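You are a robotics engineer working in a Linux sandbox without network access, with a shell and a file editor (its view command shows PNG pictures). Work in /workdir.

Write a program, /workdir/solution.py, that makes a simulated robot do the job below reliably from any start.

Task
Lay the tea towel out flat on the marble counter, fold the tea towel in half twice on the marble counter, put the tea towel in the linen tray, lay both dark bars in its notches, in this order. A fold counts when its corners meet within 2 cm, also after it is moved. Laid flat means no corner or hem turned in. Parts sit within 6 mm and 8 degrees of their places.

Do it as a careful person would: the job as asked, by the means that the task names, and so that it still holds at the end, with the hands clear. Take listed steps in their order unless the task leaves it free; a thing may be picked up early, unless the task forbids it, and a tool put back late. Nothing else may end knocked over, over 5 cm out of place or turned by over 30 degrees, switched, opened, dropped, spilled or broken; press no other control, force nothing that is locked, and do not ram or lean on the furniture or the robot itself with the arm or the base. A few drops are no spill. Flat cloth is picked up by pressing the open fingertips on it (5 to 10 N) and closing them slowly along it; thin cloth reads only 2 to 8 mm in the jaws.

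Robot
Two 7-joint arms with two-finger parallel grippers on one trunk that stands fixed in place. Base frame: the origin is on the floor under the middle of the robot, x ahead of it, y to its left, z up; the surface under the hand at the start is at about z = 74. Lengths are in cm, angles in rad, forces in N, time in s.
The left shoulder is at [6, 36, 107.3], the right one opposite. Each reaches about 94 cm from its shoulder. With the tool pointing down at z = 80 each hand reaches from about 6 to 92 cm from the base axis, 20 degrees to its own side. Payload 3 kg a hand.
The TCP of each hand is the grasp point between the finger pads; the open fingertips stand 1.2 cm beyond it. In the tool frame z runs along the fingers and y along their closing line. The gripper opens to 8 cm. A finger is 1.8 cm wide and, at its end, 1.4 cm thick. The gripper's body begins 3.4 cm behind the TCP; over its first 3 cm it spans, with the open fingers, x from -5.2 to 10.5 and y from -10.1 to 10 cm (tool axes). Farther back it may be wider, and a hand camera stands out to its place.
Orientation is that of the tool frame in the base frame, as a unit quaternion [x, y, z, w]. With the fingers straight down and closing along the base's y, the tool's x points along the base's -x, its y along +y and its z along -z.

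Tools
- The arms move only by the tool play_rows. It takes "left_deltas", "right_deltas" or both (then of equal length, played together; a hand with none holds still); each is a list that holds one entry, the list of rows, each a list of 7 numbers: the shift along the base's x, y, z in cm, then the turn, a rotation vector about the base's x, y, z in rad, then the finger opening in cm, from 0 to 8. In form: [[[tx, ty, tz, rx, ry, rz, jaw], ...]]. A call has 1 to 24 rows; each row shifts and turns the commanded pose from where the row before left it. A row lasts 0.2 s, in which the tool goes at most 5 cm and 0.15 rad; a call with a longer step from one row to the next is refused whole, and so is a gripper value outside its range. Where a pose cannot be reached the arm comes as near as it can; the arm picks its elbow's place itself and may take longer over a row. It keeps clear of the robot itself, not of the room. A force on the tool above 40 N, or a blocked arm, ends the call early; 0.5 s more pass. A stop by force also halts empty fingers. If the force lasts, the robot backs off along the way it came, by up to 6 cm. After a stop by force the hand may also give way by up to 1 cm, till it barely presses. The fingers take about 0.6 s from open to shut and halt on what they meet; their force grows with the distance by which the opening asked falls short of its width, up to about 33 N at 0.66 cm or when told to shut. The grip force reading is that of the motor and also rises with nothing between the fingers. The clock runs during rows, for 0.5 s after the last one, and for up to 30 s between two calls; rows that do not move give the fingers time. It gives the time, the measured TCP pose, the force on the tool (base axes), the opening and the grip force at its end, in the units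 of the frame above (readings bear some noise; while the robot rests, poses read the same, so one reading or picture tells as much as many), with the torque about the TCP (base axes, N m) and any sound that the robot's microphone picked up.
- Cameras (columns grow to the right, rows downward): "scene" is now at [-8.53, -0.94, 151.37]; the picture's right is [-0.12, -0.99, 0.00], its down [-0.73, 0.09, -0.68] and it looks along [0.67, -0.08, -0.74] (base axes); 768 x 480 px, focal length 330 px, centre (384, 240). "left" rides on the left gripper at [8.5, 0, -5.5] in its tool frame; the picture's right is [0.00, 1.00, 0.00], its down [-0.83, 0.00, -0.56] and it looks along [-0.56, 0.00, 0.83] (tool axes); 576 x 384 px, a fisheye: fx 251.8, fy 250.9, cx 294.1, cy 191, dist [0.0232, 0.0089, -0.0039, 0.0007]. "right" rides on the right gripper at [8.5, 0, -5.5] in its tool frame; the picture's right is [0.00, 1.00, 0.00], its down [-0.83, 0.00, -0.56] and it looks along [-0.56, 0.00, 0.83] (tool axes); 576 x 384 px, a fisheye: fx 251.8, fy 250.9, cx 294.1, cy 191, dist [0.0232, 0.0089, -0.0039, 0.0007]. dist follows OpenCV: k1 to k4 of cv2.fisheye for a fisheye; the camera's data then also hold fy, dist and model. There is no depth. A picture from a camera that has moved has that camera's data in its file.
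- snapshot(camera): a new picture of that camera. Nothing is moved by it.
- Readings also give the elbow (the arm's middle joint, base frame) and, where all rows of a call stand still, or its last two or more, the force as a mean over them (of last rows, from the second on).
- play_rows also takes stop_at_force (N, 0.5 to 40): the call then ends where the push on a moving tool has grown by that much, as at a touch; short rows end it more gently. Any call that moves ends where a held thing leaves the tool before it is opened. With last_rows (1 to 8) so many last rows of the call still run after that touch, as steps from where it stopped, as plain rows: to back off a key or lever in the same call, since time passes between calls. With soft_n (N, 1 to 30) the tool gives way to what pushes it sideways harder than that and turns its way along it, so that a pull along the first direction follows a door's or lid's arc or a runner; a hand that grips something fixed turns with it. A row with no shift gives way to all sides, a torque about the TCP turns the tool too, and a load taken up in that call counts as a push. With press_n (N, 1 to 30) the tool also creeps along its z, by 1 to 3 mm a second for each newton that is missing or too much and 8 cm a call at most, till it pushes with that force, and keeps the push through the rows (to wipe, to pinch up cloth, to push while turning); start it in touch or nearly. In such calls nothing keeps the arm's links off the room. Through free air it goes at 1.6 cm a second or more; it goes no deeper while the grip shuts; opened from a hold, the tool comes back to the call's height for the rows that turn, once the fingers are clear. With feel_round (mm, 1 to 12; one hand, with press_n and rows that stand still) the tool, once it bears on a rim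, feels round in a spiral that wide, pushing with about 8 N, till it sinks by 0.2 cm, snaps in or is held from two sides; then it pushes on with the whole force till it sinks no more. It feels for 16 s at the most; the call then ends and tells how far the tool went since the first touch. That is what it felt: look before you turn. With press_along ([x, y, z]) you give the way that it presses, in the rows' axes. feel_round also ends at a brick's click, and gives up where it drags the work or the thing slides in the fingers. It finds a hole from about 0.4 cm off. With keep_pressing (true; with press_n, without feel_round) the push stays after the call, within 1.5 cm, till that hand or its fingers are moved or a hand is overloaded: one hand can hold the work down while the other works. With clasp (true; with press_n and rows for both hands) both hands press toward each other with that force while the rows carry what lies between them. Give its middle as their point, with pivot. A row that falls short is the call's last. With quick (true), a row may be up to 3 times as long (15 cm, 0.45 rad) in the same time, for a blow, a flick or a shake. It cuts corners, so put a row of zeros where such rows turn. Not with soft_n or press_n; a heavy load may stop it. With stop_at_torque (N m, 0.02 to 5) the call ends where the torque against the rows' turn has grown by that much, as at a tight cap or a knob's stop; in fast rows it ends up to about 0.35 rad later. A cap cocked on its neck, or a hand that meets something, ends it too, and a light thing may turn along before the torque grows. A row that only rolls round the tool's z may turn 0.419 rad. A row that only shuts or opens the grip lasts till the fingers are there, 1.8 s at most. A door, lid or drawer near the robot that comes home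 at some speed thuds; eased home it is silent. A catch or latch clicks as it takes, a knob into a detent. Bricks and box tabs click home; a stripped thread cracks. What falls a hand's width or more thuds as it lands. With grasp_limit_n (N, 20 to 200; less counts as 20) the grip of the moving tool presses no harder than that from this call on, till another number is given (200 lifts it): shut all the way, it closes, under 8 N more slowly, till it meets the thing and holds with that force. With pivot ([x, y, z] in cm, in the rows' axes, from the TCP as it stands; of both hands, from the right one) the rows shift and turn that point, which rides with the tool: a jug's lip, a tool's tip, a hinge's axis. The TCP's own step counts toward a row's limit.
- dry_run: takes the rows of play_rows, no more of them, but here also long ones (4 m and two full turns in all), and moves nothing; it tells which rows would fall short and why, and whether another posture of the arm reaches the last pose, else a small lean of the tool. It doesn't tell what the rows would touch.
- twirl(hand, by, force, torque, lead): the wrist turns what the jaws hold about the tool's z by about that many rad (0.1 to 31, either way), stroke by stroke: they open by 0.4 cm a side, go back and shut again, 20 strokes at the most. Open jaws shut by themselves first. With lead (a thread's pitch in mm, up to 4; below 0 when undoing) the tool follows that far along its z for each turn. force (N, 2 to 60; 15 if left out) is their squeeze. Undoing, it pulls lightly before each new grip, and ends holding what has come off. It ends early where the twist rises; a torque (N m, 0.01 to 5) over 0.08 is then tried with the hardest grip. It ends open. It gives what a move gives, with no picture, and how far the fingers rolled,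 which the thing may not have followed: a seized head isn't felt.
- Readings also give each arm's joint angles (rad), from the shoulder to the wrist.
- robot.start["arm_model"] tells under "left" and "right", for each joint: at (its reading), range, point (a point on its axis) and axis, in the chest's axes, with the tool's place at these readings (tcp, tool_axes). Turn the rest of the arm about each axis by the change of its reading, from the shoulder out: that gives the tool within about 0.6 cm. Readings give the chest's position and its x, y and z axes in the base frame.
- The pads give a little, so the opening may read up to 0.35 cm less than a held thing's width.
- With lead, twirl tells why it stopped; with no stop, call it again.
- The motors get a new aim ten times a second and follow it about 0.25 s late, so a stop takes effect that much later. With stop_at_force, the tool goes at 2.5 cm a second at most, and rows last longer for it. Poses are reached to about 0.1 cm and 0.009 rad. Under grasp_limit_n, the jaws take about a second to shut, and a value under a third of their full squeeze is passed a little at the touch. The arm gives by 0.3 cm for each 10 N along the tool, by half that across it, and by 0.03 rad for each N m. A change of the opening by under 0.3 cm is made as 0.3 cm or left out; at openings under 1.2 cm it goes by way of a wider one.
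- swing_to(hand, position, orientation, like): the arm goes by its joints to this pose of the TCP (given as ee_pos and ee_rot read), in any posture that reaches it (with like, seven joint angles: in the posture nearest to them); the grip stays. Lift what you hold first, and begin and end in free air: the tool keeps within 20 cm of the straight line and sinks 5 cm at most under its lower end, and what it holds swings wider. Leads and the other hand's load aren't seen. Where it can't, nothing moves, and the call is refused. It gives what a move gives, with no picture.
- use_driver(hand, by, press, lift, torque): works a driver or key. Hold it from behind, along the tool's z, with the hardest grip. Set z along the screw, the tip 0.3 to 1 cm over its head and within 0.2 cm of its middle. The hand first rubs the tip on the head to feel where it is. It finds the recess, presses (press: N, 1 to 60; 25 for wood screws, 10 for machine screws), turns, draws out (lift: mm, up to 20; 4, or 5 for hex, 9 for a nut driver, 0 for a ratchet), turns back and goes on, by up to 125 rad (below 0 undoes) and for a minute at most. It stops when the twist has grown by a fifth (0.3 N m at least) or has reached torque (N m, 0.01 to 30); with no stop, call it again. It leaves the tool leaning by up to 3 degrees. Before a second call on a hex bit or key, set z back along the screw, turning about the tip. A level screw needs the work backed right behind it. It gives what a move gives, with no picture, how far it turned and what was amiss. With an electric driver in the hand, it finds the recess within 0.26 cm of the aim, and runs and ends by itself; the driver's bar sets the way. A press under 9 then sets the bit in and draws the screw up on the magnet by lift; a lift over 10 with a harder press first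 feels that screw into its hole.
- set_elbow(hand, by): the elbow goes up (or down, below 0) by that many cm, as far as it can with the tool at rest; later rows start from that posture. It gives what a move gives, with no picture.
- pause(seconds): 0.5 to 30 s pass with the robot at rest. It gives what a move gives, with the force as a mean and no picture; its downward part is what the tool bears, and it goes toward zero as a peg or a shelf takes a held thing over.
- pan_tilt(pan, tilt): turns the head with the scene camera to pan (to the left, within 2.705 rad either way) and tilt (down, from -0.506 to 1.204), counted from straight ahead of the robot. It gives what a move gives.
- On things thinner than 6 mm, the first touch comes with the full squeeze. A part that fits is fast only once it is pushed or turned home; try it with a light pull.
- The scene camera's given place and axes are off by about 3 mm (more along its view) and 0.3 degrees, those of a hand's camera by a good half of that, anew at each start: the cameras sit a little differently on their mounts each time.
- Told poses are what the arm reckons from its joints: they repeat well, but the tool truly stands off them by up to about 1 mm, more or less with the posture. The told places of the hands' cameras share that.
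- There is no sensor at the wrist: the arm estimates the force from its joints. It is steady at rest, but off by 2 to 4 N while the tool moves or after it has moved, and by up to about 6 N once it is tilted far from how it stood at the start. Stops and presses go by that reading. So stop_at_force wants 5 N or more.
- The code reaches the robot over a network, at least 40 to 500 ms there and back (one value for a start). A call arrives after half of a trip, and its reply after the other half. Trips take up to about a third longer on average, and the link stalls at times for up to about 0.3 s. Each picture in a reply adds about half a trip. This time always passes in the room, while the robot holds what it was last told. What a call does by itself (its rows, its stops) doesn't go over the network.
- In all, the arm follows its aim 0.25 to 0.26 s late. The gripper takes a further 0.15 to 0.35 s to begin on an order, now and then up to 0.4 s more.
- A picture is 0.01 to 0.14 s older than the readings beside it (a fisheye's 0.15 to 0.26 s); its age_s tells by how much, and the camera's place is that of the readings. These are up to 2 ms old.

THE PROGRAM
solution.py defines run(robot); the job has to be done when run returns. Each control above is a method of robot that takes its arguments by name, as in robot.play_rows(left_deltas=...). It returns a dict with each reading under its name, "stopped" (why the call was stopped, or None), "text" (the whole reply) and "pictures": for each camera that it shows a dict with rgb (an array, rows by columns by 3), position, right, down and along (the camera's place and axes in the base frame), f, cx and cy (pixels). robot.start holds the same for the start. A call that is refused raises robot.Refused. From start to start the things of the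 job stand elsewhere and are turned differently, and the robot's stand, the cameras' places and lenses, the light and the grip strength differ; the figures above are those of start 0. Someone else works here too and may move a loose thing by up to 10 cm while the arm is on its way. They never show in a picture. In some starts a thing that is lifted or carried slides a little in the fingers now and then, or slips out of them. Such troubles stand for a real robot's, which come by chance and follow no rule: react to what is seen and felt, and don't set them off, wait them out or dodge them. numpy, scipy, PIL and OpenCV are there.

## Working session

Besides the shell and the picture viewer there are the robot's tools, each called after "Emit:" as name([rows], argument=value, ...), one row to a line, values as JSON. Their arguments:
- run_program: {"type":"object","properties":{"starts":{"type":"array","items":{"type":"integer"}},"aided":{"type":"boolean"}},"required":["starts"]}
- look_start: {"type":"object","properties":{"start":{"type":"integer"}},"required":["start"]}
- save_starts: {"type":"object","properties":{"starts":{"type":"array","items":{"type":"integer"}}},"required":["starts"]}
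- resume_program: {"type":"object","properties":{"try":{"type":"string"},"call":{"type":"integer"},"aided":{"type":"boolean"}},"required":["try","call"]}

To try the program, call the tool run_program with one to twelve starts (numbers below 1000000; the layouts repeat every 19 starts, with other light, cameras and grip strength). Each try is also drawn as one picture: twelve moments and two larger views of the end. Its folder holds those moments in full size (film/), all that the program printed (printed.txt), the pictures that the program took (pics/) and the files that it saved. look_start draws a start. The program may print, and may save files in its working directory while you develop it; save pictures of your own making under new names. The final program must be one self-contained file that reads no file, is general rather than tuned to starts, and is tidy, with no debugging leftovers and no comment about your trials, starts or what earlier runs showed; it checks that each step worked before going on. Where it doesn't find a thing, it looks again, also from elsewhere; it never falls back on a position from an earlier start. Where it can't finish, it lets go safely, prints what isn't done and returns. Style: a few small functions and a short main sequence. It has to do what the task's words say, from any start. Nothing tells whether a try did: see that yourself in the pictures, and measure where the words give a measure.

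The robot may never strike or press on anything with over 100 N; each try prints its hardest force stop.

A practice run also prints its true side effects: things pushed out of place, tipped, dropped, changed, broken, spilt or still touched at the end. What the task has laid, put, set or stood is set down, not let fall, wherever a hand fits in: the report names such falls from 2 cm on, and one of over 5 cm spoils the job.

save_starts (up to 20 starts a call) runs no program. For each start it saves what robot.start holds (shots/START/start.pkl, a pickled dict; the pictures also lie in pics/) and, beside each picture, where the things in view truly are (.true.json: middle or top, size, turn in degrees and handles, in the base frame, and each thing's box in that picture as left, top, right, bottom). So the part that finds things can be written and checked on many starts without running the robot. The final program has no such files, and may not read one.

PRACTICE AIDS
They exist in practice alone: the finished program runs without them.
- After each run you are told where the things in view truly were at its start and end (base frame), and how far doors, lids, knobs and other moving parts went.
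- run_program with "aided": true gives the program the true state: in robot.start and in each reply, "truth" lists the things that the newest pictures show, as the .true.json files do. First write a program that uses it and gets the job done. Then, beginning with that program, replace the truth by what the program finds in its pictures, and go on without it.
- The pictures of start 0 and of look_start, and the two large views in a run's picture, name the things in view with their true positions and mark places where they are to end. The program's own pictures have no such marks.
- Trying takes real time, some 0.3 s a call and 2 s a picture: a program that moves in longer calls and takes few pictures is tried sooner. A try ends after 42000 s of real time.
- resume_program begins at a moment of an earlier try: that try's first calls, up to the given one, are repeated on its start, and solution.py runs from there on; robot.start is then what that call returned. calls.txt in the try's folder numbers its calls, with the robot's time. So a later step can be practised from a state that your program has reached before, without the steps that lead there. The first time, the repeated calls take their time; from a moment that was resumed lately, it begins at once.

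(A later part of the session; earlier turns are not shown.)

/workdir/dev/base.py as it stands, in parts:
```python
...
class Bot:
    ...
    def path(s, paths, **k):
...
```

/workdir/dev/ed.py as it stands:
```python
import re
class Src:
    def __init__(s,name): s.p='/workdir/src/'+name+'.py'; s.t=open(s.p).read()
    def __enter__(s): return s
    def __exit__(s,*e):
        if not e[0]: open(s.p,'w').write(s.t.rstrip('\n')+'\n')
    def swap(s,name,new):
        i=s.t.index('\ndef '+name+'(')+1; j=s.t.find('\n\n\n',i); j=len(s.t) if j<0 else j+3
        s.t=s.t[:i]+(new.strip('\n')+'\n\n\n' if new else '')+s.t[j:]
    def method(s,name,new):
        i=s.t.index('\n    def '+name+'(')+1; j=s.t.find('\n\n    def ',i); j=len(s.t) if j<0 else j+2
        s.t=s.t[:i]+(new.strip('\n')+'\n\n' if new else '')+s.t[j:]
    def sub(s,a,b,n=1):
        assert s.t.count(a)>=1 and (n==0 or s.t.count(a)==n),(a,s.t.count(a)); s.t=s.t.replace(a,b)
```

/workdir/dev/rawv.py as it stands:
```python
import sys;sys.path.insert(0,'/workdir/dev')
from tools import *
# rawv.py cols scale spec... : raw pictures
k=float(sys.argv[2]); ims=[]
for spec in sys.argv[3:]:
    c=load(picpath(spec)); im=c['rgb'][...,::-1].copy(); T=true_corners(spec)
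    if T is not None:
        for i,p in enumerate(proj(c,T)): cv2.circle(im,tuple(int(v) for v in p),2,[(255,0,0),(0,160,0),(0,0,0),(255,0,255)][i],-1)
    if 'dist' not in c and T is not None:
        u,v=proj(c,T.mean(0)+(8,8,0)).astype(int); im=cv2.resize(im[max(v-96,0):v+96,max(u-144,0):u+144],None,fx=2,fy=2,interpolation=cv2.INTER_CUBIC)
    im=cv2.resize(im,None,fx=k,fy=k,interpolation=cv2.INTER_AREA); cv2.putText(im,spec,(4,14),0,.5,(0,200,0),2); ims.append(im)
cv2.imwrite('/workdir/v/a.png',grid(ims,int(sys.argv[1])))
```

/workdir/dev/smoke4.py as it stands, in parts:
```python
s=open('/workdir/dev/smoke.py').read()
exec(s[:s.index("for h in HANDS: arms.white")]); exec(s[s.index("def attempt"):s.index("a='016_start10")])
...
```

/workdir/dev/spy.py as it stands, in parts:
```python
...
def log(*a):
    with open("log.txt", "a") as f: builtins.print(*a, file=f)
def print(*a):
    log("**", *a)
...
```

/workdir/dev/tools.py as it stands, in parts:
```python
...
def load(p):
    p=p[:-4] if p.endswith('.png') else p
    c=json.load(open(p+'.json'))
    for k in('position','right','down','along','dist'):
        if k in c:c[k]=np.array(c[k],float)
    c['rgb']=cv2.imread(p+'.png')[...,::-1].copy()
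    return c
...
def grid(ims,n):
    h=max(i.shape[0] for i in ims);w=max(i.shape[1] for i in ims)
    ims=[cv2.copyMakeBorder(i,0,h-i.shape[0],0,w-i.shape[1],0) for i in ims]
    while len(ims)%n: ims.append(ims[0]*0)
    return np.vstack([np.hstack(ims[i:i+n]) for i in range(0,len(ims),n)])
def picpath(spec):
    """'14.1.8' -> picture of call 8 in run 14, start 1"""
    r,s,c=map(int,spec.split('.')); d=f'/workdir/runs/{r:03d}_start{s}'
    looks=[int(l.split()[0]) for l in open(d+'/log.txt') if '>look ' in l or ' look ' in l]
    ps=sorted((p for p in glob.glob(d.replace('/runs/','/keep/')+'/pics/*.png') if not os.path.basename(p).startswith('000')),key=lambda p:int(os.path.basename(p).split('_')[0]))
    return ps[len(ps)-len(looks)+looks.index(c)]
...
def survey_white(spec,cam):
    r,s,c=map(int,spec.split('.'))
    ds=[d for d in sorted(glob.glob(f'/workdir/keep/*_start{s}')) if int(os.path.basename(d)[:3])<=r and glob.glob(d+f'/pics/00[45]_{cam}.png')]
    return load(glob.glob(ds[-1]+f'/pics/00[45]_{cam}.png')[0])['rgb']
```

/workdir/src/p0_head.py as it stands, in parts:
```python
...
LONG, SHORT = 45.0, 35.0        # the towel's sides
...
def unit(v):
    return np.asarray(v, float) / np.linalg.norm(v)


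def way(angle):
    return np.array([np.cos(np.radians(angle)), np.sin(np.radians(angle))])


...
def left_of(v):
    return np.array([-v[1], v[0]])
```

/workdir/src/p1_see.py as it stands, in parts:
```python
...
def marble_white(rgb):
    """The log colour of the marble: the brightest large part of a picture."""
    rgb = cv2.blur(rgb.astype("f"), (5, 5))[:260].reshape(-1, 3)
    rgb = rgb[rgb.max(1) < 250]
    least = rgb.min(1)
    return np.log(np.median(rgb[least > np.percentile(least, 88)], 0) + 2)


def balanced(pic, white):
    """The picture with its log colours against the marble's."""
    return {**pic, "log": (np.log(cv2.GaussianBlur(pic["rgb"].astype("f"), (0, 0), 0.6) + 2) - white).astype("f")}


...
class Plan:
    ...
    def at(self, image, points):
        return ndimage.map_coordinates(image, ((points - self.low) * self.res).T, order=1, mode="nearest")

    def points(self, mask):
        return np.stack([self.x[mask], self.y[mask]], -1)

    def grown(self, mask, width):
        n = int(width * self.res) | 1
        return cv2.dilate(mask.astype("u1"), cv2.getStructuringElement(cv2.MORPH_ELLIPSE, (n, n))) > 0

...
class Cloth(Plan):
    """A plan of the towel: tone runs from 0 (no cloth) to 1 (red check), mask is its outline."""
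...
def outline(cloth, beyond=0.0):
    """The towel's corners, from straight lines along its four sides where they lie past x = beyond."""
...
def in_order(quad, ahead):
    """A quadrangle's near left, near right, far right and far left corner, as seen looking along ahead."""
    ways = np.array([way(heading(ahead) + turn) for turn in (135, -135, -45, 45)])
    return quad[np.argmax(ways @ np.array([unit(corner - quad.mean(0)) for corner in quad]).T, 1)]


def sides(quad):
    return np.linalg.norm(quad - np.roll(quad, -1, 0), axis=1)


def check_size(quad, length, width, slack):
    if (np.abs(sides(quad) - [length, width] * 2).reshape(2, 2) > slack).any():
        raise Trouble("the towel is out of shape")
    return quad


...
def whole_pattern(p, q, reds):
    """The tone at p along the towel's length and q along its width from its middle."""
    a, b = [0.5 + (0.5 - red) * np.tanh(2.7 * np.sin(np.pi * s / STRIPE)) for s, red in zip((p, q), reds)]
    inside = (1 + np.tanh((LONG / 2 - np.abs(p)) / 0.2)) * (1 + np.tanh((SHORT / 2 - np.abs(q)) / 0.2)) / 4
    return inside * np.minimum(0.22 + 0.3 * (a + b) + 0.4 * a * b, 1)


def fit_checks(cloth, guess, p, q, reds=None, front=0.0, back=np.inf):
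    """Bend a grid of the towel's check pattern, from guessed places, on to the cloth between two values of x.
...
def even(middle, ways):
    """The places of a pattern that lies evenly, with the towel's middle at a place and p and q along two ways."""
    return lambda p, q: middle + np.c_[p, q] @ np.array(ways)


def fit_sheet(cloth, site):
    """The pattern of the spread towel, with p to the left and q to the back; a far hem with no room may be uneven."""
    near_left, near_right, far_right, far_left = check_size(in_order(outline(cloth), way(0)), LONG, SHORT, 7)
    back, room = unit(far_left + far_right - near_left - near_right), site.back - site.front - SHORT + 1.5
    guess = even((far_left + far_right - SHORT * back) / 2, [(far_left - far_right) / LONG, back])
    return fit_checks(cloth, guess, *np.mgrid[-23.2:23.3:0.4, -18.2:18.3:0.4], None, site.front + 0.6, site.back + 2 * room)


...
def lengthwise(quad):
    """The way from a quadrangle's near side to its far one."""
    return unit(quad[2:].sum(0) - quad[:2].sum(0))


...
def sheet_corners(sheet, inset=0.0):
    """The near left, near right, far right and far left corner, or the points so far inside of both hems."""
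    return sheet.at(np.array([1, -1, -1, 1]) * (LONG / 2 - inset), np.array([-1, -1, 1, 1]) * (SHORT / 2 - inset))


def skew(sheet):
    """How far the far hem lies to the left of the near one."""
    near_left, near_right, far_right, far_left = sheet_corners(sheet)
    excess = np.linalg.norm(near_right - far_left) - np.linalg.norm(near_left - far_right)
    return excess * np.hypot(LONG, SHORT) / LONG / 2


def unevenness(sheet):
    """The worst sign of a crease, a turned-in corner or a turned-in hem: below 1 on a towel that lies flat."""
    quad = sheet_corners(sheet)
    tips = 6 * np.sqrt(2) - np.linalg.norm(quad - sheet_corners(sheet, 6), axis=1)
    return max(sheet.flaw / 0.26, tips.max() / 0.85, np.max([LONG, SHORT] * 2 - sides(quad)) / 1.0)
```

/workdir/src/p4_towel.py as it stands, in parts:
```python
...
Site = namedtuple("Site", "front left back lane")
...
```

View /workdir/v/a.png

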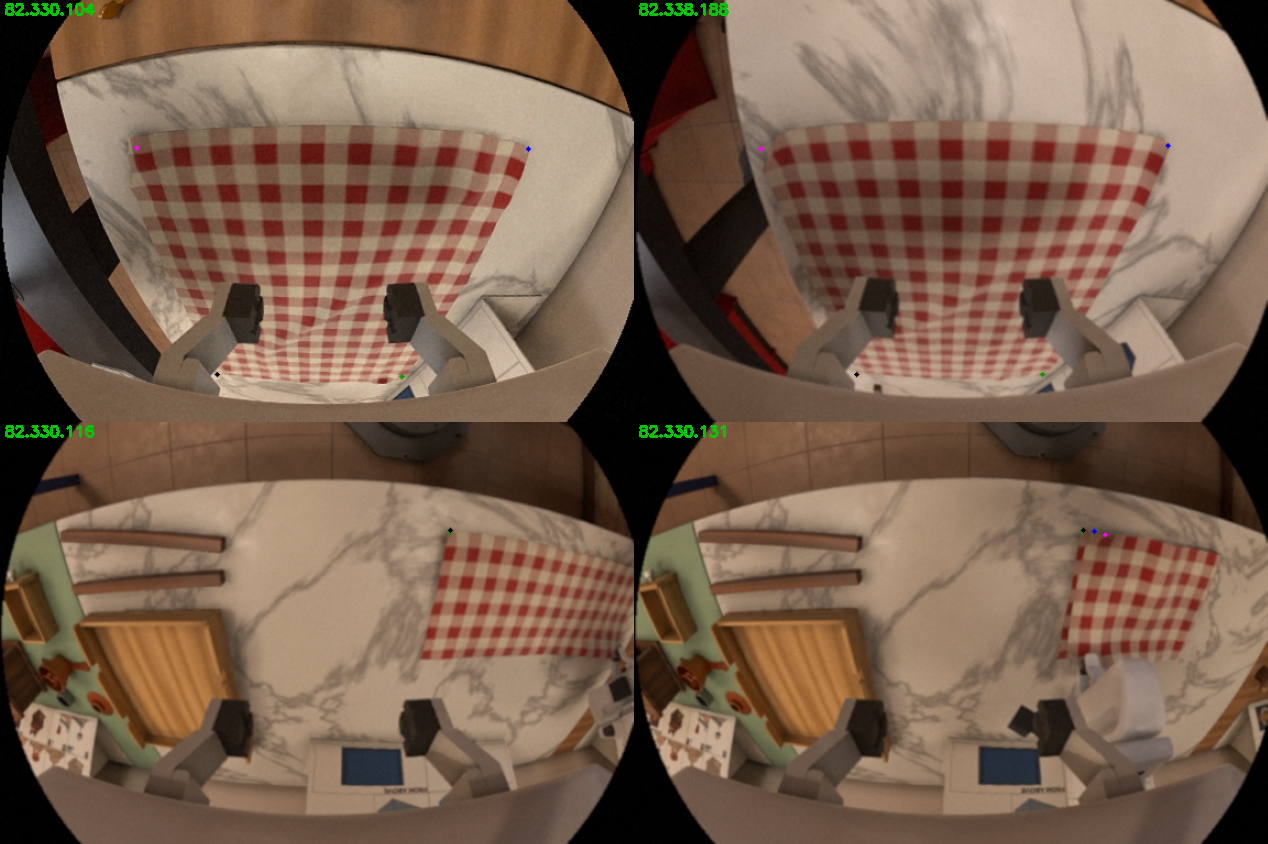

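```bash
cd /workdir; python dev/rawv.py 2 1.0 82.338.24 82.338.39 82.332.59 82.332.163; grep -A3 "^58 " runs/082_start332/log.txt | cut -c1-220
```

```text
58 [124] spread>overview>view>move L[47.2,19.6,107.1] F[0,-1,-1] o1.52 Jl[0.3,-0.3,0.1,2.4,0.0,1.0,0.4]
59 [0] spread>overview>view>see_cloth>look left
   in_order [[35.7,39.2],[35.7,-5.7],[67.8,-6.6],[66.3,37.6]] sides [45.0,32.2,44.2,30.7]
   fit_sheet U 0.58 skew -2.24 std 0.068 flaw 0.10 tips [-1.9,-1.2,-0.9,0.5] sides [46.3,38.1,44.5,36.7] quad [[28.9,40.6],[28.9,-5.7],[67.0,-6.5],[65.6,38.0]]
```

View /workdir/v/a.png

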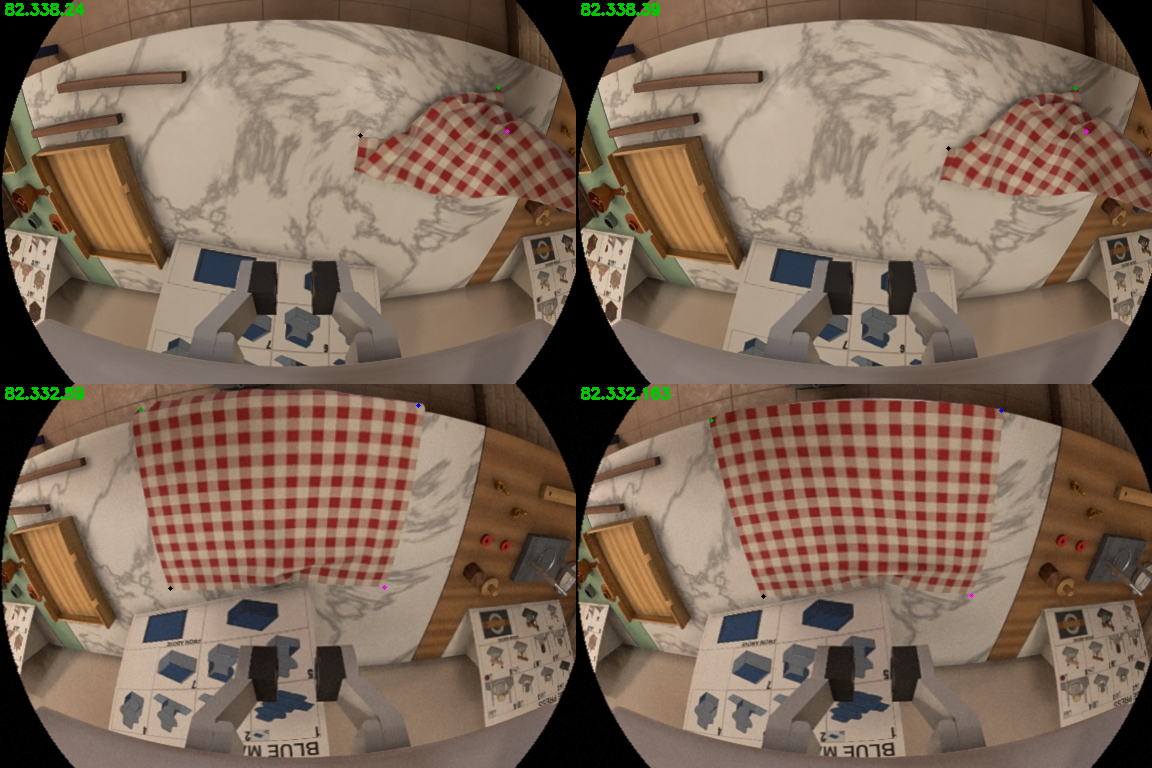

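```bash
cd /workdir; cat > dev/flats.py <<'E'
# dataset of overview pictures of a flat towel with truth
import sys,re,glob,pickle;sys.path.insert(0,'/workdir/dev')
from tools import *
out=[]
for d in sorted(glob.glob('/workdir/runs/0[5-9]*_start*')):
    r,s=int(os.path.basename(d)[:3]),int(d.split('start')[1])
    if not os.path.exists(d+'/log.txt') or not os.path.exists(d.replace('/runs/','/keep/')): continue
    L=open(d+'/log.txt').read().split('\n'); site=None; T=None; last=None
    for l in L:
        if l.startswith('   survey'): site=eval(l.split()[1])
        if l[:1].isdigit(): last=l
        if l.startswith('      T'): T=np.array(eval(l.split()[1]))
        if l.startswith('   fit_sheet') and site and len(site)==4 and T is not None and last.endswith('left'):
            spec=f'{r}.{s}.{last.split()[0]}'
            try: out.append(dict(spec=spec,site=site,T=T,path=picpath(spec),log=l))
            except Exception as e: pass
pickle.dump(out,open('/workdir/dev/flats.pkl','wb')); print(len(out), sum(int(o['spec'].split('.')[1])%19==9 for o in out))
E
python dev/flats.py
cat > dev/S.py <<'E'
# the sources as a module
import glob as _g
exec(''.join(open(f).read() for f in sorted(_g.glob('/workdir/src/p*.py'))))
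E
cat > dev/t_l9.py <<'E'
import sys,pickle;sys.path.insert(0,'/workdir/dev')
from tools import *
import S
from S import *
for o in pickle.load(open('/workdir/dev/flats.pkl','rb')):
    if int(o['spec'].split('.')[1])%19!=9: continue
    site=Site(*o['site']); cloth=Cloth(balanced(load(o['path']),marble_white(survey_white(o['spec'],'left'))),site)
    T=o['T']; far=T[np.argsort(T[:,0])[2:]]; near=T[np.argsort(T[:,0])[:2]]
    try: nl,nr,fr,fl=check_size(in_order(outline(cloth), way(0)), LONG, SHORT, 7)
    except Trouble: continue
    back=unit(fl+fr-nl-nr); res=[]
    for sh in (0,0.9,1.8,2.7):
        g=even((fl+fr-SHORT*back)/2+sh*back,[(fl-fr)/LONG,back])
        f=fit_checks(cloth,g,*np.mgrid[-23.2:23.3:0.4,-18.2:18.3:0.4],None,site.front+.6,site.back-2)
        q=sheet_corners(f); res.append('%.3f %s %+.1f %.1f'%(f.misfit,f.reds[1],f.at(0,0)[0]-(far[:,0].mean()-17.4),sides(q)[1::2].mean()))
    print(o['spec'],'back',site.back,'near %.1f %.1f far %.1f line %.1f |'%(near[:,0].mean(),near[:,2].mean(),far[:,0].mean(),(fl+fr)[0]/2),' | '.join(res))
E
python dev/t_l9.py
```

```text
522 38
52.66.59 back 66.2 near 34.2 72.7 far 68.3 line 67.8 | 0.062 1 -1.8 37.3 | 0.061 0 -0.1 35.0 | 0.061 0 -0.1 35.0 | 0.116 1 +1.7 31.1
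52.66.67 back 66.2 near 34.8 74.0 far 69.8 line 68.8 | 0.069 1 -1.9 36.9 | 0.071 0 -0.1 35.1 | 0.071 0 -0.1 35.1 | 0.150 1 +1.8 30.5
56.123.89 back 65.6 near 33.3 73.2 far 67.5 line 67.7 | 0.071 1 +0.8 35.1 | 0.086 0 +2.4 33.4 | 0.086 0 +2.4 33.4 | 0.086 0 +2.4 33.4
56.123.102 back 65.6 near 33.7 73.6 far 68.7 line 68.7 | 0.067 1 -0.1 36.5 | 0.067 1 -0.1 36.5 | 0.077 0 +1.7 34.6 | 0.077 0 +1.7 34.6
58.161.94 back 65.7 near 34.1 73.7 far 69.1 line 67.9 | 0.091 0 -2.2 38.9 | 0.088 1 -0.3 36.4 | 0.088 1 -0.3 36.4 | 0.092 0 +1.5 34.6
58.161.102 back 65.7 near 35.5 74.1 far 70.7 line 69.0 | 0.088 0 -2.6 35.9 | 0.095 1 -0.8 35.8 | 0.095 1 -0.8 35.8 | 0.100 0 +1.1 35.0
58.161.286 back 65.7 near 34.2 73.7 far 67.9 line 67.8 | 0.056 0 +0.1 36.2 | 0.056 0 +0.1 36.2 | 0.111 1 +1.8 33.0 | 0.111 1 +1.8 33.0
62.180.103 back 66.1 near 34.1 72.7 far 68.3 line 68.2 | 0.070 1 -0.3 36.1 | 0.070 1 -0.3 36.1 | 0.080 0 +1.5 33.2 | 0.080 0 +1.5 33.2
63.199.68 back 65.6 near 34.3 73.0 far 67.9 line 67.4 | 0.057 0 -0.4 35.4 | 0.057 0 -0.4 35.4 | 0.057 0 -0.4 35.4 | 0.109 1 +1.3 32.8
63.199.81 back 65.6 near 34.5 74.1 far 69.4 line 68.1 | 0.079 1 -2.0 36.6 | 0.079 0 -0.3 35.1 | 0.079 0 -0.3 35.1 | 0.138 1 +1.6 31.0
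63.199.89 back 65.6 near 34.4 74.2 far 69.2 line 67.8 | 0.075 1 -2.1 37.0 | 0.072 0 -0.5 35.0 | 0.072 0 -0.5 35.0 | 0.099 0 -0.5 34.0
68.256.59 back 66.0 near 34.0 72.6 far 68.3 line 67.1 | 0.089 1 -1.9 37.8 | 0.078 0 -0.1 34.8 | 0.078 0 -0.1 34.8 | 0.087 0 -0.1 33.7
68.256.72 back 66.0 near 35.3 74.0 far 70.3 line 68.8 | 0.096 1 -1.9 35.3 | 0.093 0 -0.1 34.6 | 0.093 0 -0.1 34.6 | 0.104 0 -0.1 32.7
68.256.85 back 66.0 near 34.8 74.0 far 70.1 line 68.2 | 0.095 1 -2.1 36.1 | 0.091 0 -0.3 35.2 | 0.091 0 -0.3 35.2 | 0.103 0 -0.3 31.2
68.256.98 back 66.0 near 35.8 74.1 far 70.9 line 68.8 | 0.102 1 -2.2 35.1 | 0.102 1 -2.2 35.1 | 0.099 0 -0.2 35.0 | 0.121 0 -0.3 30.7
68.256.111 back 66.0 near 34.7 74.0 far 69.9 line 68.0 | 0.095 1 -2.3 35.9 | 0.091 0 -0.5 35.1 | 0.091 0 -0.5 35.1 | 0.141 1 +1.4 28.9
68.256.159 back 66.0 near 34.2 72.7 far 68.6 line 67.5 | 0.067 1 -2.3 36.3 | 0.065 0 -0.6 34.6 | 0.065 0 -0.6 34.6 | 0.117 1 +1.2 30.8
68.256.167 back 66.0 near 35.5 74.1 far 69.8 line 68.3 | 0.088 1 -1.6 35.5 | 0.088 1 -1.6 35.5 | 0.086 0 +0.1 34.0 | 0.086 0 +0.1 34.0
75.275.63 back 65.5 near 33.8 72.3 far 67.5 line 67.4 | 0.056 0 +0.0 35.8 | 0.056 0 +0.0 35.8 | 0.069 0 +0.0 31.3 | 0.111 1 +1.8 33.3
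75.275.71 back 65.5 near 33.8 72.5 far 67.5 line 67.0 | 0.053 0 -0.2 35.6 | 0.053 0 -0.2 35.6 | 0.053 0 -0.2 35.6 | 0.112 1 +1.5 33.1
75.275.79 back 65.5 near 33.9 72.5 far 67.5 line 67.0 | 0.053 0 -0.2 35.5 | 0.053 0 -0.2 35.5 | 0.053 0 -0.2 35.5 | 0.112 1 +1.5 33.0
75.275.87 back 65.5 near 33.8 72.3 far 67.4 line 67.0 | 0.052 0 -0.3 35.8 | 0.052 0 -0.3 35.8 | 0.052 0 -0.3 35.8 | 0.110 1 +1.4 33.2
82.332.59 back 65.3 near 33.6 72.5 far 67.8 line 67.1 | 0.068 1 -2.0 37.2 | 0.061 0 -0.3 35.3 | 0.061 0 -0.3 35.3 | 0.114 1 +1.5 31.7
82.332.67 back 65.3 near 35.2 74.6 far 70.0 line 68.4 | 0.086 1 -2.1 36.8 | 0.090 0 -0.3 34.5 | 0.090 0 -0.3 34.5 | 0.116 0 -0.3 29.7
82.332.80 back 65.3 near 34.8 74.5 far 69.7 line 68.3 | 0.085 1 -2.0 36.7 | 0.084 0 -0.2 35.3 | 0.084 0 -0.2 35.3 | 0.100 0 -0.2 31.3
82.332.88 back 65.3 near 35.0 74.0 far 69.5 line 68.0 | 0.083 1 -1.9 35.6 | 0.083 0 -0.3 34.7 | 0.083 0 -0.3 34.7 | 0.109 0 -0.3 33.1
82.332.101 back 65.3 near 34.5 74.3 far 69.6 line 67.9 | 0.081 1 -2.2 36.8 | 0.079 0 -0.4 35.6 | 0.079 0 -0.4 35.6 | 0.099 0 -0.5 34.5
82.332.112 back 65.3 near 34.7 74.4 far 69.6 line 68.2 | 0.076 1 -2.1 37.0 | 0.073 0 -0.5 35.6 | 0.073 0 -0.5 35.6 | 0.130 0 -0.4 34.4
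82.332.134 back 65.3 near 34.8 74.3 far 69.5 line 68.0 | 0.078 1 -2.1 36.7 | 0.075 0 -0.5 35.5 | 0.075 0 -0.5 35.5 | 0.129 0 -0.4 33.8
82.332.142 back 65.3 near 34.8 74.3 far 69.5 line 67.8 | 0.075 1 -2.3 36.9 | 0.075 1 -2.3 36.9 | 0.071 0 -0.7 35.4 | 0.111 0 -0.7 33.2
82.332.155 back 65.3 near 34.9 74.3 far 69.9 line 68.0 | 0.083 1 -2.4 37.0 | 0.083 0 -0.6 35.5 | 0.083 0 -0.6 35.5 | 0.110 0 -0.7 31.6
82.332.163 back 65.3 near 34.9 74.4 far 69.7 line 68.0 | 0.076 1 -2.4 36.7 | 0.073 0 -0.8 35.6 | 0.073 0 -0.8 35.6 | 0.122 0 -0.7 33.9
82.332.215 back 65.3 near 34.1 72.8 far 68.1 line 67.2 | 0.058 0 -0.7 36.4 | 0.058 0 -0.7 36.4 | 0.058 0 -0.7 36.4 | 0.111 1 +0.9 33.4
82.332.228 back 65.3 near 34.1 73.2 far 68.7 line 67.3 | 0.068 1 -2.4 36.3 | 0.063 0 -0.7 36.0 | 0.063 0 -0.7 36.0 | 0.111 1 +1.2 33.3
82.332.236 back 65.3 near 35.4 74.5 far 70.5 line 68.5 | 0.088 1 -2.4 37.0 | 0.092 0 -0.6 35.9 | 0.092 0 -0.6 35.9 | 0.116 0 -0.7 32.8
82.332.244 back 65.3 near 35.8 74.5 far 70.2 line 68.3 | 0.088 1 -2.2 35.7 | 0.112 0 -0.8 37.2 | 0.090 0 -0.8 34.8 | 0.130 0 -0.7 33.5
82.332.257 back 65.3 near 34.9 74.5 far 69.9 line 67.9 | 0.088 1 -2.3 37.0 | 0.109 0 -0.5 32.7 | 0.092 0 -0.6 35.7 | 0.109 0 -0.6 31.7
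82.332.265 back 65.3 near 35.0 74.5 far 70.2 line 67.9 | 0.086 1 -2.4 37.4 | 0.136 1 -2.3 30.6 | 0.089 0 -0.8 35.7 | 0.124 0 -0.8 32.7
```

```bash
cd /workdir; cat > dev/t_l9.py <<'E'
import sys,pickle;sys.path.insert(0,'/workdir/dev')
from tools import *
import S
from S import *
R=[];W={}
for o in pickle.load(open('/workdir/dev/flats.pkl','rb')):
    site=Site(*o['site']); k=o['spec'].rsplit('.',1)[0]
    try:
        if k not in W: W[k]=marble_white(survey_white(o['spec'],'left'))
    except Exception: continue
    cloth=Cloth(balanced(load(o['path']),W[k]),site)
    T=o['T']; far=T[np.argsort(T[:,0])[2:]]; near=T[np.argsort(T[:,0])[:2]]
    try: nl,nr,fr,fl=check_size(in_order(outline(cloth), way(0)), LONG, SHORT, 7)
    except Trouble: continue
    back=unit(fl+fr-nl-nr); pts=cloth.points(cloth.mask); mid=(fl+fr)/2; al=unit(fl-fr)
    d=(pts-mid)@-left_of(al); s=(pts-mid)@al
    ends=[np.percentile(d[s*k>12],99) for k in (1,-1)]
    tr=((far[:,:2]-mid)@-left_of(al)).mean()
    R.append((int(o['spec'].split('.')[1])%19==9,tr,tr-np.mean(ends),tr-np.percentile(d,99.5),float(o['log'].split()[2])))
R=np.array(R); np.save('/workdir/dev/l9.npy',R)
for name,m in (('l9',R[:,0]>0),('other',R[:,0]==0),('other even',(R[:,0]==0)&(R[:,4]<1.3))):
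    print(name,m.sum()); print(np.percentile(R[m,1:4],[0,2,10,50,90,98,100],axis=0).round(2).T)
E
time python dev/t_l9.py
```

```text
l9 38
[[-0.18 -0.08  0.15  1.41  1.98  2.12  2.26]
 [-0.2  -0.09  0.41  1.24  1.65  1.76  1.84]
 [-0.2  -0.1   0.29  1.13  1.59  1.74  1.83]]
other 484
[[-13.33  -2.44  -1.54  -0.03   0.64   0.92   1.34]
 [ -2.75  -2.    -1.15   0.48   1.03   1.27   1.53]
 [-13.11  -2.38  -1.51   0.13   0.75   1.05   1.39]]
other even 327
[[-1.4  -0.78 -0.35  0.15  0.71  0.96  1.34]
 [-1.1  -0.42  0.09  0.67  1.1   1.3   1.53]
 [-1.4  -0.67 -0.22  0.31  0.87  1.11  1.39]]
real	0m39.319s
user	0m34.527s
sys	0m1.794s
```

```bash
cd /workdir; cat > dev/tonev.py <<'E'
import sys,pickle;sys.path.insert(0,'/workdir/dev')
from tools import *
from S import *
D={o['spec']:o for o in pickle.load(open('/workdir/dev/flats.pkl','rb'))}; ims=[]
for spec in sys.argv[1:]:
    o=D[spec]; site=Site(*o['site']); cloth=Cloth(balanced(load(o['path']),marble_white(survey_white(spec,'left'))),site)
    im=cv2.cvtColor((cloth.tone*255).astype('u1'),cv2.COLOR_GRAY2BGR); im[cloth.mask&cloth.grown(~cloth.mask,.6)]=(0,255,0)
    for p in o['T']: cv2.circle(im,tuple(int(v) for v in ((p[:2]-cloth.low)*5)[::-1]),2,(0,0,255),-1)
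    j=int((site.lane-cloth.low[1])*5); im=im[30:260,j-140:j+140][::-1,::-1]; ims.append(cv2.resize(im,None,fx=1.6,fy=1.6,interpolation=cv2.INTER_CUBIC))
cv2.imwrite('/workdir/v/a.png',grid(ims,3))
E
python dev/tonev.py 82.332.59 82.332.163 68.256.85 52.66.67 56.123.102 58.161.102
```

```text
(no output)
```

View /workdir/v/a.png

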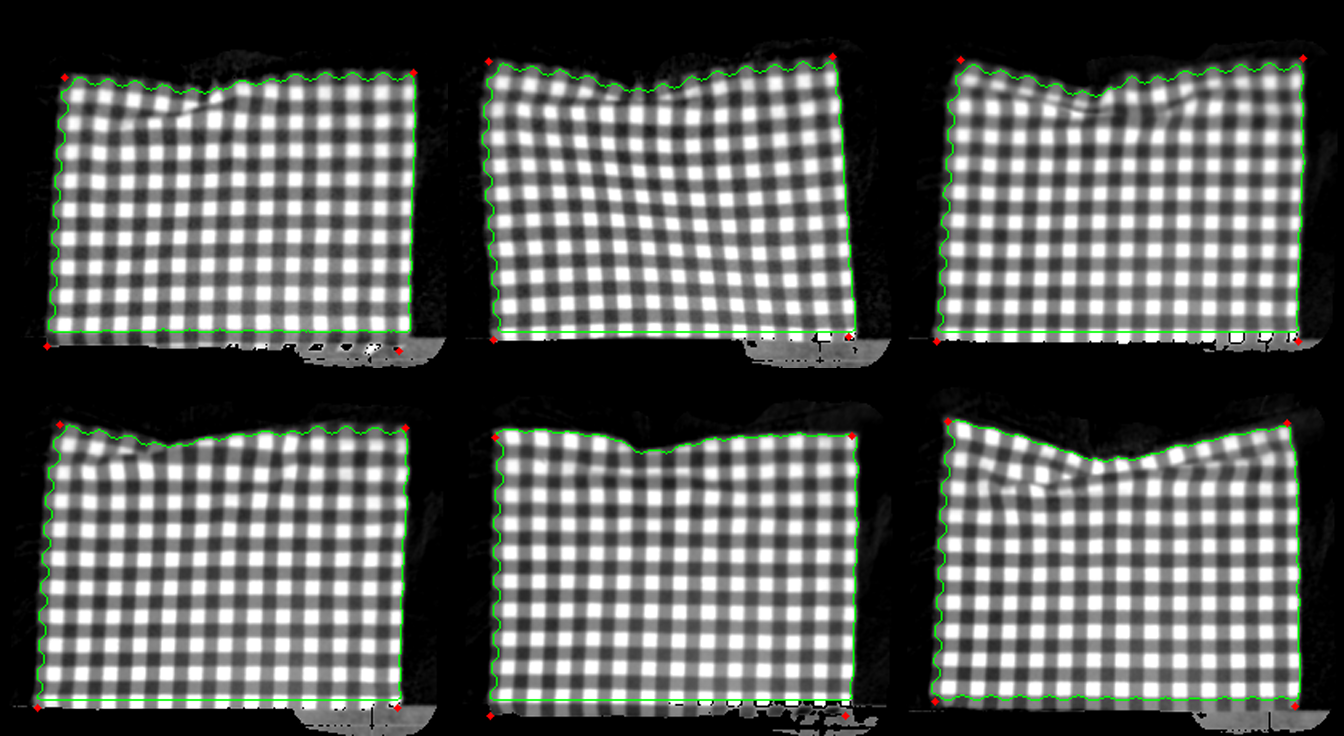

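```bash
cd /workdir; python - <<'E'
import sys;sys.path.insert(0,'dev')
from ed import Src
with Src('p1_see') as s:
    s.swap('fit_sheet','''def fit_sheet(cloth, site):
    """The pattern of the spread towel, with p to the left and q to the back; a far hem with no room may be uneven."""
    quad = check_size(in_order(outline(cloth), way(0)), LONG, SHORT, 7)
    back, room = lengthwise(quad), site.back - site.front - SHORT + 1.5
    guess = even(np.average(quad, 0, (1, 1, 3, 3)) - SHORT / 4 * back, [(quad[3] - quad[2]) / LONG, back])
    return fit_checks(cloth, guess, *np.mgrid[-23.2:23.3:0.4, -18.2:18.3:0.4], None, site.front + 0.6, site.back + 2 * room)
''')
with Src('p4_towel') as s:
    s.sub('''    x, end = site.front + 13, min(site.left - 4, site.lane + 28)
''','''    x = site.front + 13
    end = min(site.left - 4, site.lane + 28, np.sqrt(REACH ** 2 - x ** 2) - 3)
''')
with Src('p0_head') as s:
    s.sub('''CRAMPED = 40.0                  # and pinch well only this far from their shoulders
''','''CRAMPED, REACH = 40.0, 76.0     # and pinch well only between these distances from their shoulders
''')
E
cat > dev/t_ear.py <<'E'
import sys,pickle;sys.path.insert(0,'/workdir/dev')
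from tools import *
from S import *
R=[];W={}
for o in pickle.load(open('/workdir/dev/flats.pkl','rb')):
    site=Site(*o['site']); k=o['spec'].rsplit('.',1)[0]
    if k not in W: W[k]=marble_white(survey_white(o['spec'],'left'))
    cloth=Cloth(balanced(load(o['path']),W[k]),site)
    try: f=fit_sheet(cloth,site)
    except Trouble: continue
    Q=sheet_corners(f); T=o['T'][[np.linalg.norm(o['T'][:,:2]-q,axis=1).argmin() for q in Q]]
    C=[]
    for i,(sp,sq) in enumerate(((1,-1),(-1,-1),(-1,1),(1,1))):
        a,b=np.mgrid[2.5:8:.5,2.5:8:.5].reshape(2,-1); A=np.linalg.lstsq(np.c_[a**0,a,b],f.at(sp*(LONG/2-a),sq*(SHORT/2-b)),rcond=None)[0]
        a,b=np.mgrid[-2:7:.2,-2:7:.2]
        C.append(dict(A=A,tone=cloth.at(cloth.tone,(np.stack([a**0,a,b],-1)@A).reshape(-1,2)).reshape(a.shape),model=whole_pattern(sp*(LONG/2-a),sq*(SHORT/2-b),f.reds),
            bent=cloth.at(cloth.tone,f.at(sp*(LONG/2-a).ravel(),sq*(SHORT/2-b).ravel())).reshape(a.shape),
            ab=np.linalg.solve(A[1:].T,T[i,:2]-A[0]),z=T[i,2]-74))
    R.append(dict(spec=o['spec'],site=o['site'],U=unevenness(f),misfit=f.misfit,flaw=f.flaw,tips=8.49-np.linalg.norm(Q-sheet_corners(f,6),axis=1),sides=sides(Q),Q=Q,T=T,C=C,mid=f.at(0,0),oldU=float(o['log'].split()[2]),skew=skew(f)))
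pickle.dump(R,open('/workdir/dev/ears.pkl','wb'))
for r in R:
    e=r['mid'][0]-(r['T'][2:,0].mean()-17.4); e2=r['mid'][0]-(r['T'][:2,0].mean()+17.4)
    if min(abs(e),abs(e2))>1.1 and r['U']<3: print(r['spec'],int(r['spec'].split('.')[1])%19,'U %.2f old %.2f misfit %.3f e %.1f %.1f'%(r['U'],r['oldU'],r['misfit'],e,e2))
print('l9',[(r['spec'],round(r['U'],2)) for r in R if int(r['spec'].split('.')[1])%19==9])
E
time python dev/t_ear.py | sed 's/np.float64//g'
```

```text
54.108.57 13 U 2.40 old 2.41 misfit 0.065 e 1.6 -1.3
54.108.114 13 U 1.79 old 1.79 misfit 0.066 e 1.5 -1.4
54.108.127 13 U 1.70 old 1.70 misfit 0.090 e 2.9 -1.5
54.108.148 13 U 1.63 old 1.62 misfit 0.064 e 1.3 -1.4
54.108.161 13 U 1.59 old 1.59 misfit 0.089 e 2.9 -1.6
54.108.182 13 U 1.72 old 1.72 misfit 0.065 e 1.3 -1.4
56.123.89 9 U 2.41 old 1.44 misfit 0.086 e 2.4 1.8
56.129.56 15 U 2.83 old 2.81 misfit 0.069 e 2.0 -1.3
56.129.89 15 U 2.03 old 2.02 misfit 0.069 e 1.6 -1.4
58.161.102 9 U 1.01 old 1.00 misfit 0.088 e -2.6 -2.2
62.184.68 13 U 2.85 old 2.84 misfit 0.093 e 1.9 -1.7
62.184.87 13 U 2.23 old 2.21 misfit 0.068 e 1.2 -1.8
62.184.100 13 U 1.73 old 1.73 misfit 0.090 e 1.5 -1.9
68.256.85 9 U 1.69 old 1.69 misfit 0.095 e -2.1 -1.6
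68.256.98 9 U 2.00 old 2.00 misfit 0.102 e -2.2 -1.8
68.256.111 9 U 1.62 old 1.62 misfit 0.095 e -2.3 -1.9
68.256.167 9 U 1.15 old 1.15 misfit 0.088 e -1.6 -2.0
68.262.156 15 U 1.78 old 1.99 misfit 0.102 e 3.0 -1.7
68.262.169 15 U 2.17 old 3.87 misfit 0.105 e 2.5 -2.2
68.262.212 15 U 2.06 old 2.05 misfit 0.106 e 3.5 -1.5
68.262.225 15 U 2.25 old 3.37 misfit 0.105 e 2.8 -2.0
76.282.77 16 U 2.44 old 2.44 misfit 0.068 e 2.8 -1.2
82.332.67 9 U 1.62 old 1.64 misfit 0.086 e -2.1 -2.1
82.332.88 9 U 1.54 old 1.40 misfit 0.083 e -1.9 -2.2
82.332.134 9 U 0.99 old 1.00 misfit 0.078 e -2.1 -2.1
82.332.142 9 U 1.25 old 1.25 misfit 0.075 e -2.3 -2.4
82.332.155 9 U 1.30 old 1.30 misfit 0.083 e -2.4 -2.2
82.332.163 9 U 1.20 old 1.21 misfit 0.076 e -2.4 -2.4
82.332.236 9 U 0.72 old 0.71 misfit 0.088 e -2.4 -2.0
82.332.244 9 U 1.49 old 1.50 misfit 0.088 e -2.2 -2.5
l9 [('52.66.59', (1.14)), ('52.66.67', (1.16)), ('56.123.89', (2.41)), ('56.123.102', (0.46)), ('58.161.94', (1.46)), ('58.161.102', (1.01)), ('58.161.286', (0.44)), ('62.180.103', (1.09)), ('63.199.68', (2.37)), ('63.199.81', (1.47)), ('63.199.89', (1.35)), ('68.256.59', (1.46)), ('68.256.72', (7.35)), ('68.256.85', (1.69)), ('68.256.98', (2.0)), ('68.256.111', (1.62)), ('68.256.159', (1.11)), ('68.256.167', (1.15)), ('75.275.63', (0.47)), ('75.275.71', (0.48)), ('75.275.79', (0.46)), ('75.275.87', (0.45)), ('82.332.59', (1.25)), ('82.332.67', (1.62)), ('82.332.80', (1.54)), ('82.332.88', (1.54)), ('82.332.101', (1.97)), ('82.332.112', (1.79)), ('82.332.134', (0.99)), ('82.332.142', (1.25)), ('82.332.155', (1.3)), ('82.332.163', (1.2)), ('82.332.215', (1.39)), ('82.332.228', (0.4)), ('82.332.236', (0.72)), ('82.332.244', (1.49)), ('82.332.257', (8.69)), ('82.332.265', (6.43))]
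real	5m40.296s
user	10m15.274s
sys	0m15.169s
```

```bash
cd /workdir; cat > dev/t_ear2.py <<'E'
import pickle,numpy as np
R=pickle.load(open('/workdir/dev/ears.pkl','rb'))
for r in R:
    if int(r['spec'].split('.')[1])%19==9 and abs(r['mid'][0]-(r['T'][2:,0].mean()-17.4))<1.2:
        T=r['T']; print(r['spec'],'U %.2f flaw %.2f'%(r['U'],r['flaw']),r['tips'].round(1),r['sides'].round(1),'skew %.1f'%r['skew'],'true',(T[3,1]+T[2,1]-T[0,1]-T[1,1]).round(1)/2,'near',r['Q'][:2,0].round(1),T[:2,0],T[:2,2])
E
python dev/t_ear2.py
```

```text
52.66.59 U 1.14 flaw 0.10 [-0.5  0.2 -0.   1. ] [45.1 35.5 45.  34.5] skew -2.0 true -1.6 near [32.8 32.7] [34.1 34.3] [72.6 72.7]
52.66.67 U 1.16 flaw 0.12 [-0.5 -0.2  0.1  1. ] [46.2 34.9 44.2 35.2] skew -1.6 true -1.95 near [34.5 34.6] [34.8 34.8] [74.  74.1]
56.123.102 U 0.46 flaw 0.12 [-0.5 -0.3 -0.6 -0.4] [45.1 36.9 45.1 36.1] skew -0.5 true -0.7 near [33.3 32.3] [33.7 33.7] [74.1 73.1]
58.161.94 U 1.46 flaw 0.14 [-0.6 -0.3  0.2 -0.7] [46.3 36.  43.5 36.8] skew -0.3 true 0.1 near [33.1 33.7] [34.3 34. ] [73.4 74. ]
58.161.286 U 0.44 flaw 0.11 [-0.8  0.1 -1.4 -0.5] [45.6 37.4 45.7 35.1] skew -1.2 true -1.3 near [34.4 31.2] [35.4 33.1] [75.7 71.7]
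62.180.103 U 1.09 flaw 0.19 [-0.2 -0.1 -0.3  0.3] [43.9 36.6 44.2 35.6] skew -1.0 true -0.9 near [32.8 32. ] [34.6 33.6] [72.6 72.8]
63.199.68 U 2.37 flaw 0.13 [-1.  -0.  -0.1  0.7] [46.5 35.1 42.6 35.6] skew -2.1 true 0.05 near [31.5 34.2] [34.6 34. ] [71.8 74.3]
63.199.81 U 1.47 flaw 0.10 [-0.6 -0.1 -0.2  1.1] [45.9 35.1 43.5 35.1] skew -1.7 true -1.15 near [33.9 34.6] [34.4 34.6] [73.6 74.6]
63.199.89 U 1.35 flaw 0.10 [-0.4 -0.2 -0.2  1.2] [46.1 35.2 43.7 34.9] skew -0.3 true -0.3 near [34.2 34.2] [34.6 34.1] [73.8 74.6]
68.256.59 U 1.46 flaw 0.24 [-0.2  0.5 -0.   0.9] [44.5 35.3 43.5 34.4] skew -2.1 true -1.3 near [33.2 33.1] [33.9 34. ] [72.5 72.7]
68.256.72 U 7.35 flaw 0.11 [-0.3 -0.   0.   1.4] [45.3 35.2 45.8 27.7] skew -3.3 true -3.2 near [36.  34.1] [36.1 34.5] [74.1 73.9]
68.256.159 U 1.11 flaw 0.13 [-0.2 -0.2  0.1  0.9] [45.5 35.1 44.3 34. ] skew -1.3 true -1.1 near [33.3 32.9] [34.  34.5] [72.7 72.7]
75.275.63 U 0.47 flaw 0.12 [-0.6 -0.1 -0.1  0.1] [46.1 35.6 44.7 36. ] skew -1.2 true -1.55 near [32.5 31.9] [33.1 34.4] [73.  71.7]
75.275.71 U 0.48 flaw 0.13 [ 0.  -0.9 -0.1  0.2] [46.  35.5 45.  35.7] skew 1.6 true -0.65 near [33.1 31.2] [33.4 34.3] [73.5 71.4]
75.275.79 U 0.46 flaw 0.12 [ 0.1 -0.9 -0.   0.2] [46.  35.3 45.  35.7] skew 1.6 true -0.65 near [33.1 31.3] [33.5 34.3] [73.5 71.4]
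75.275.87 U 0.45 flaw 0.12 [-0.3 -1.1 -0.1  0.1] [47.  35.6 45.1 35.9] skew 1.0 true -1.1 near [32.7 31.1] [33.2 34.3] [73.3 71.4]
82.332.59 U 1.25 flaw 0.09 [-0.7 -0.2 -0.2  1.1] [45.7 35.9 44.5 34.7] skew -2.0 true -1.9 near [31.9 32. ] [34.  33.3] [72.  73.1]
82.332.80 U 1.54 flaw 0.11 [-0.7 -0.2  0.1  1.3] [46.1 35.7 43.8 35. ] skew -1.9 true -2.0 near [34.  34.2] [34.5 35. ] [73.9 75. ]
82.332.101 U 1.97 flaw 0.11 [-0.6 -0.7 -0.2  1. ] [45.8 35.8 43.  35.4] skew 0.2 true 0.2 near [34.  33.9] [34.4 34.7] [73.9 74.8]
82.332.112 U 1.79 flaw 0.11 [-0.5 -0.6 -0.3  0.8] [45.8 35.8 43.2 35.3] skew 0.9 true 0.6 near [34.6 34. ] [34.8 34.6] [74.  74.8]
82.332.215 U 1.39 flaw 0.13 [-1.5 -0.7 -0.1  0. ] [46.9 36.1 43.6 36.7] skew -0.9 true 0.65 near [30.7 32.9] [34.4 33.8] [71.5 74. ]
82.332.228 U 0.40 flaw 0.09 [-0.7 -0.7 -0.2  0.3] [46.4 36.2 44.9 35.8] skew -0.3 true 0.8 near [31.5 33.4] [34.  34.3] [71.9 74.6]
```

```bash
cd /workdir; cat > dev/t_ear2.py <<'E'
import pickle,numpy as np,cv2
from scipy import ndimage
R=[r for r in pickle.load(open('/workdir/dev/ears.pkl','rb')) if int(r['spec'].split('.')[1])%19!=9 and r['misfit']<0.1 and r['U']<1.8]
a,b=np.mgrid[-2:7:.2,-2:7:.2]
rows=[]
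for r in R:
    for i,c in enumerate(r['C']):
        if r['Q'][i,0]<r['site'][0]+0.8: continue
        m=ndimage.gaussian_filter(c['model'],1); tip=(a>0.1)&(b>0.1)&(a+b<1.7); ref=(a>0.1)&(b>0.1)&(np.minimum(a,b)<1.2)&(a+b>3.5)&(a+b<7)
        fill=c['tone'][tip].mean()/m[tip].mean()/(c['tone'][ref].mean()/m[ref].mean())
        rows.append((r['spec'],i,*c['ab'],c['z'],r['U'],r['tips'][i],fill,m[tip].mean(),c))
t=np.array([(x[2]+x[3])/np.sqrt(2) for x in rows]); U=np.array([x[5] for x in rows]); tips=np.array([x[6] for x in rows]); fill=np.array([x[7] for x in rows]); I=np.array([x[1] for x in rows]); M=np.array([x[8] for x in rows])
print(len(R),len(rows))
for i in range(4): print(i,np.percentile(t[(I==i)&(U<1)],[1,10,50,90,97,99,100]).round(2))
for lo,hi in((-9,.5),(.5,1),(1,1.4),(1.4,1.8),(1.8,9)):
    m=(t>lo)&(t<=hi); print(lo,hi,m.sum(),'U<1:',(U[m]<1).sum(),'U<1.25',(U[m]<1.25).sum(),'tips',np.percentile(tips[m],[5,50,95]).round(2),'fill',np.percentile(fill[m],[1,5,25,50,75,95]).round(2))
ims=[]
for k in np.argsort(-t)[:66]:
    x=rows[k]; im=cv2.cvtColor(cv2.resize((x[9]['tone']**.6*255).astype('u1'),None,fx=2.7,fy=2.7,interpolation=cv2.INTER_CUBIC),cv2.COLOR_GRAY2BGR)
    cv2.circle(im,(int((x[3]+2)*13.5),int((x[2]+2)*13.5)),2,(0,0,255),-1); cv2.circle(im,(27,27),2,(0,255,0),-1)
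    cv2.putText(im,'%s c%d'%x[:2],(0,10),0,.38,(0,255,255)); cv2.putText(im,'U%.1f f%.2f z%.1f'%(x[5],x[7],x[4]),(0,118),0,.38,(0,0,255)); ims.append(im)
cv2.imwrite('/workdir/v/a.png',np.vstack([np.hstack(ims[i:i+11]) for i in range(0,66,11)]))
E
python dev/t_ear2.py
```

```text
389 1429
0 [-0.29 -0.08  0.19  0.58  0.87  0.99  1.67]
1 [-0.09  0.28  0.64  1.2   1.55  1.7   1.8 ]
2 [-0.65 -0.15  0.28  0.86  1.36  1.65  1.85]
3 [-0.64 -0.4  -0.01  0.42  1.2   2.11  2.53]
-9 0.5 938 U<1: 700 U<1.25 801 tips [-0.53 -0.01  0.45] fill [0.64 0.75 0.86 0.93 1.   1.09]
0.5 1 320 U<1: 218 U<1.25 259 tips [-0.43 -0.03  0.37] fill [0.29 0.45 0.74 0.85 0.95 1.09]
1 1.4 81 U<1: 39 U<1.25 53 tips [-0.52  0.12  0.7 ] fill [0.06 0.18 0.39 0.65 0.86 1.15]
1.4 1.8 64 U<1: 21 U<1.25 32 tips [-0.66  0.25  0.64] fill [0.05 0.12 0.27 0.43 0.6  1.05]
1.8 9 26 U<1: 7 U<1.25 10 tips [-0.9   0.38  1.02] fill [0.   0.04 0.18 0.38 0.72 0.97]
```

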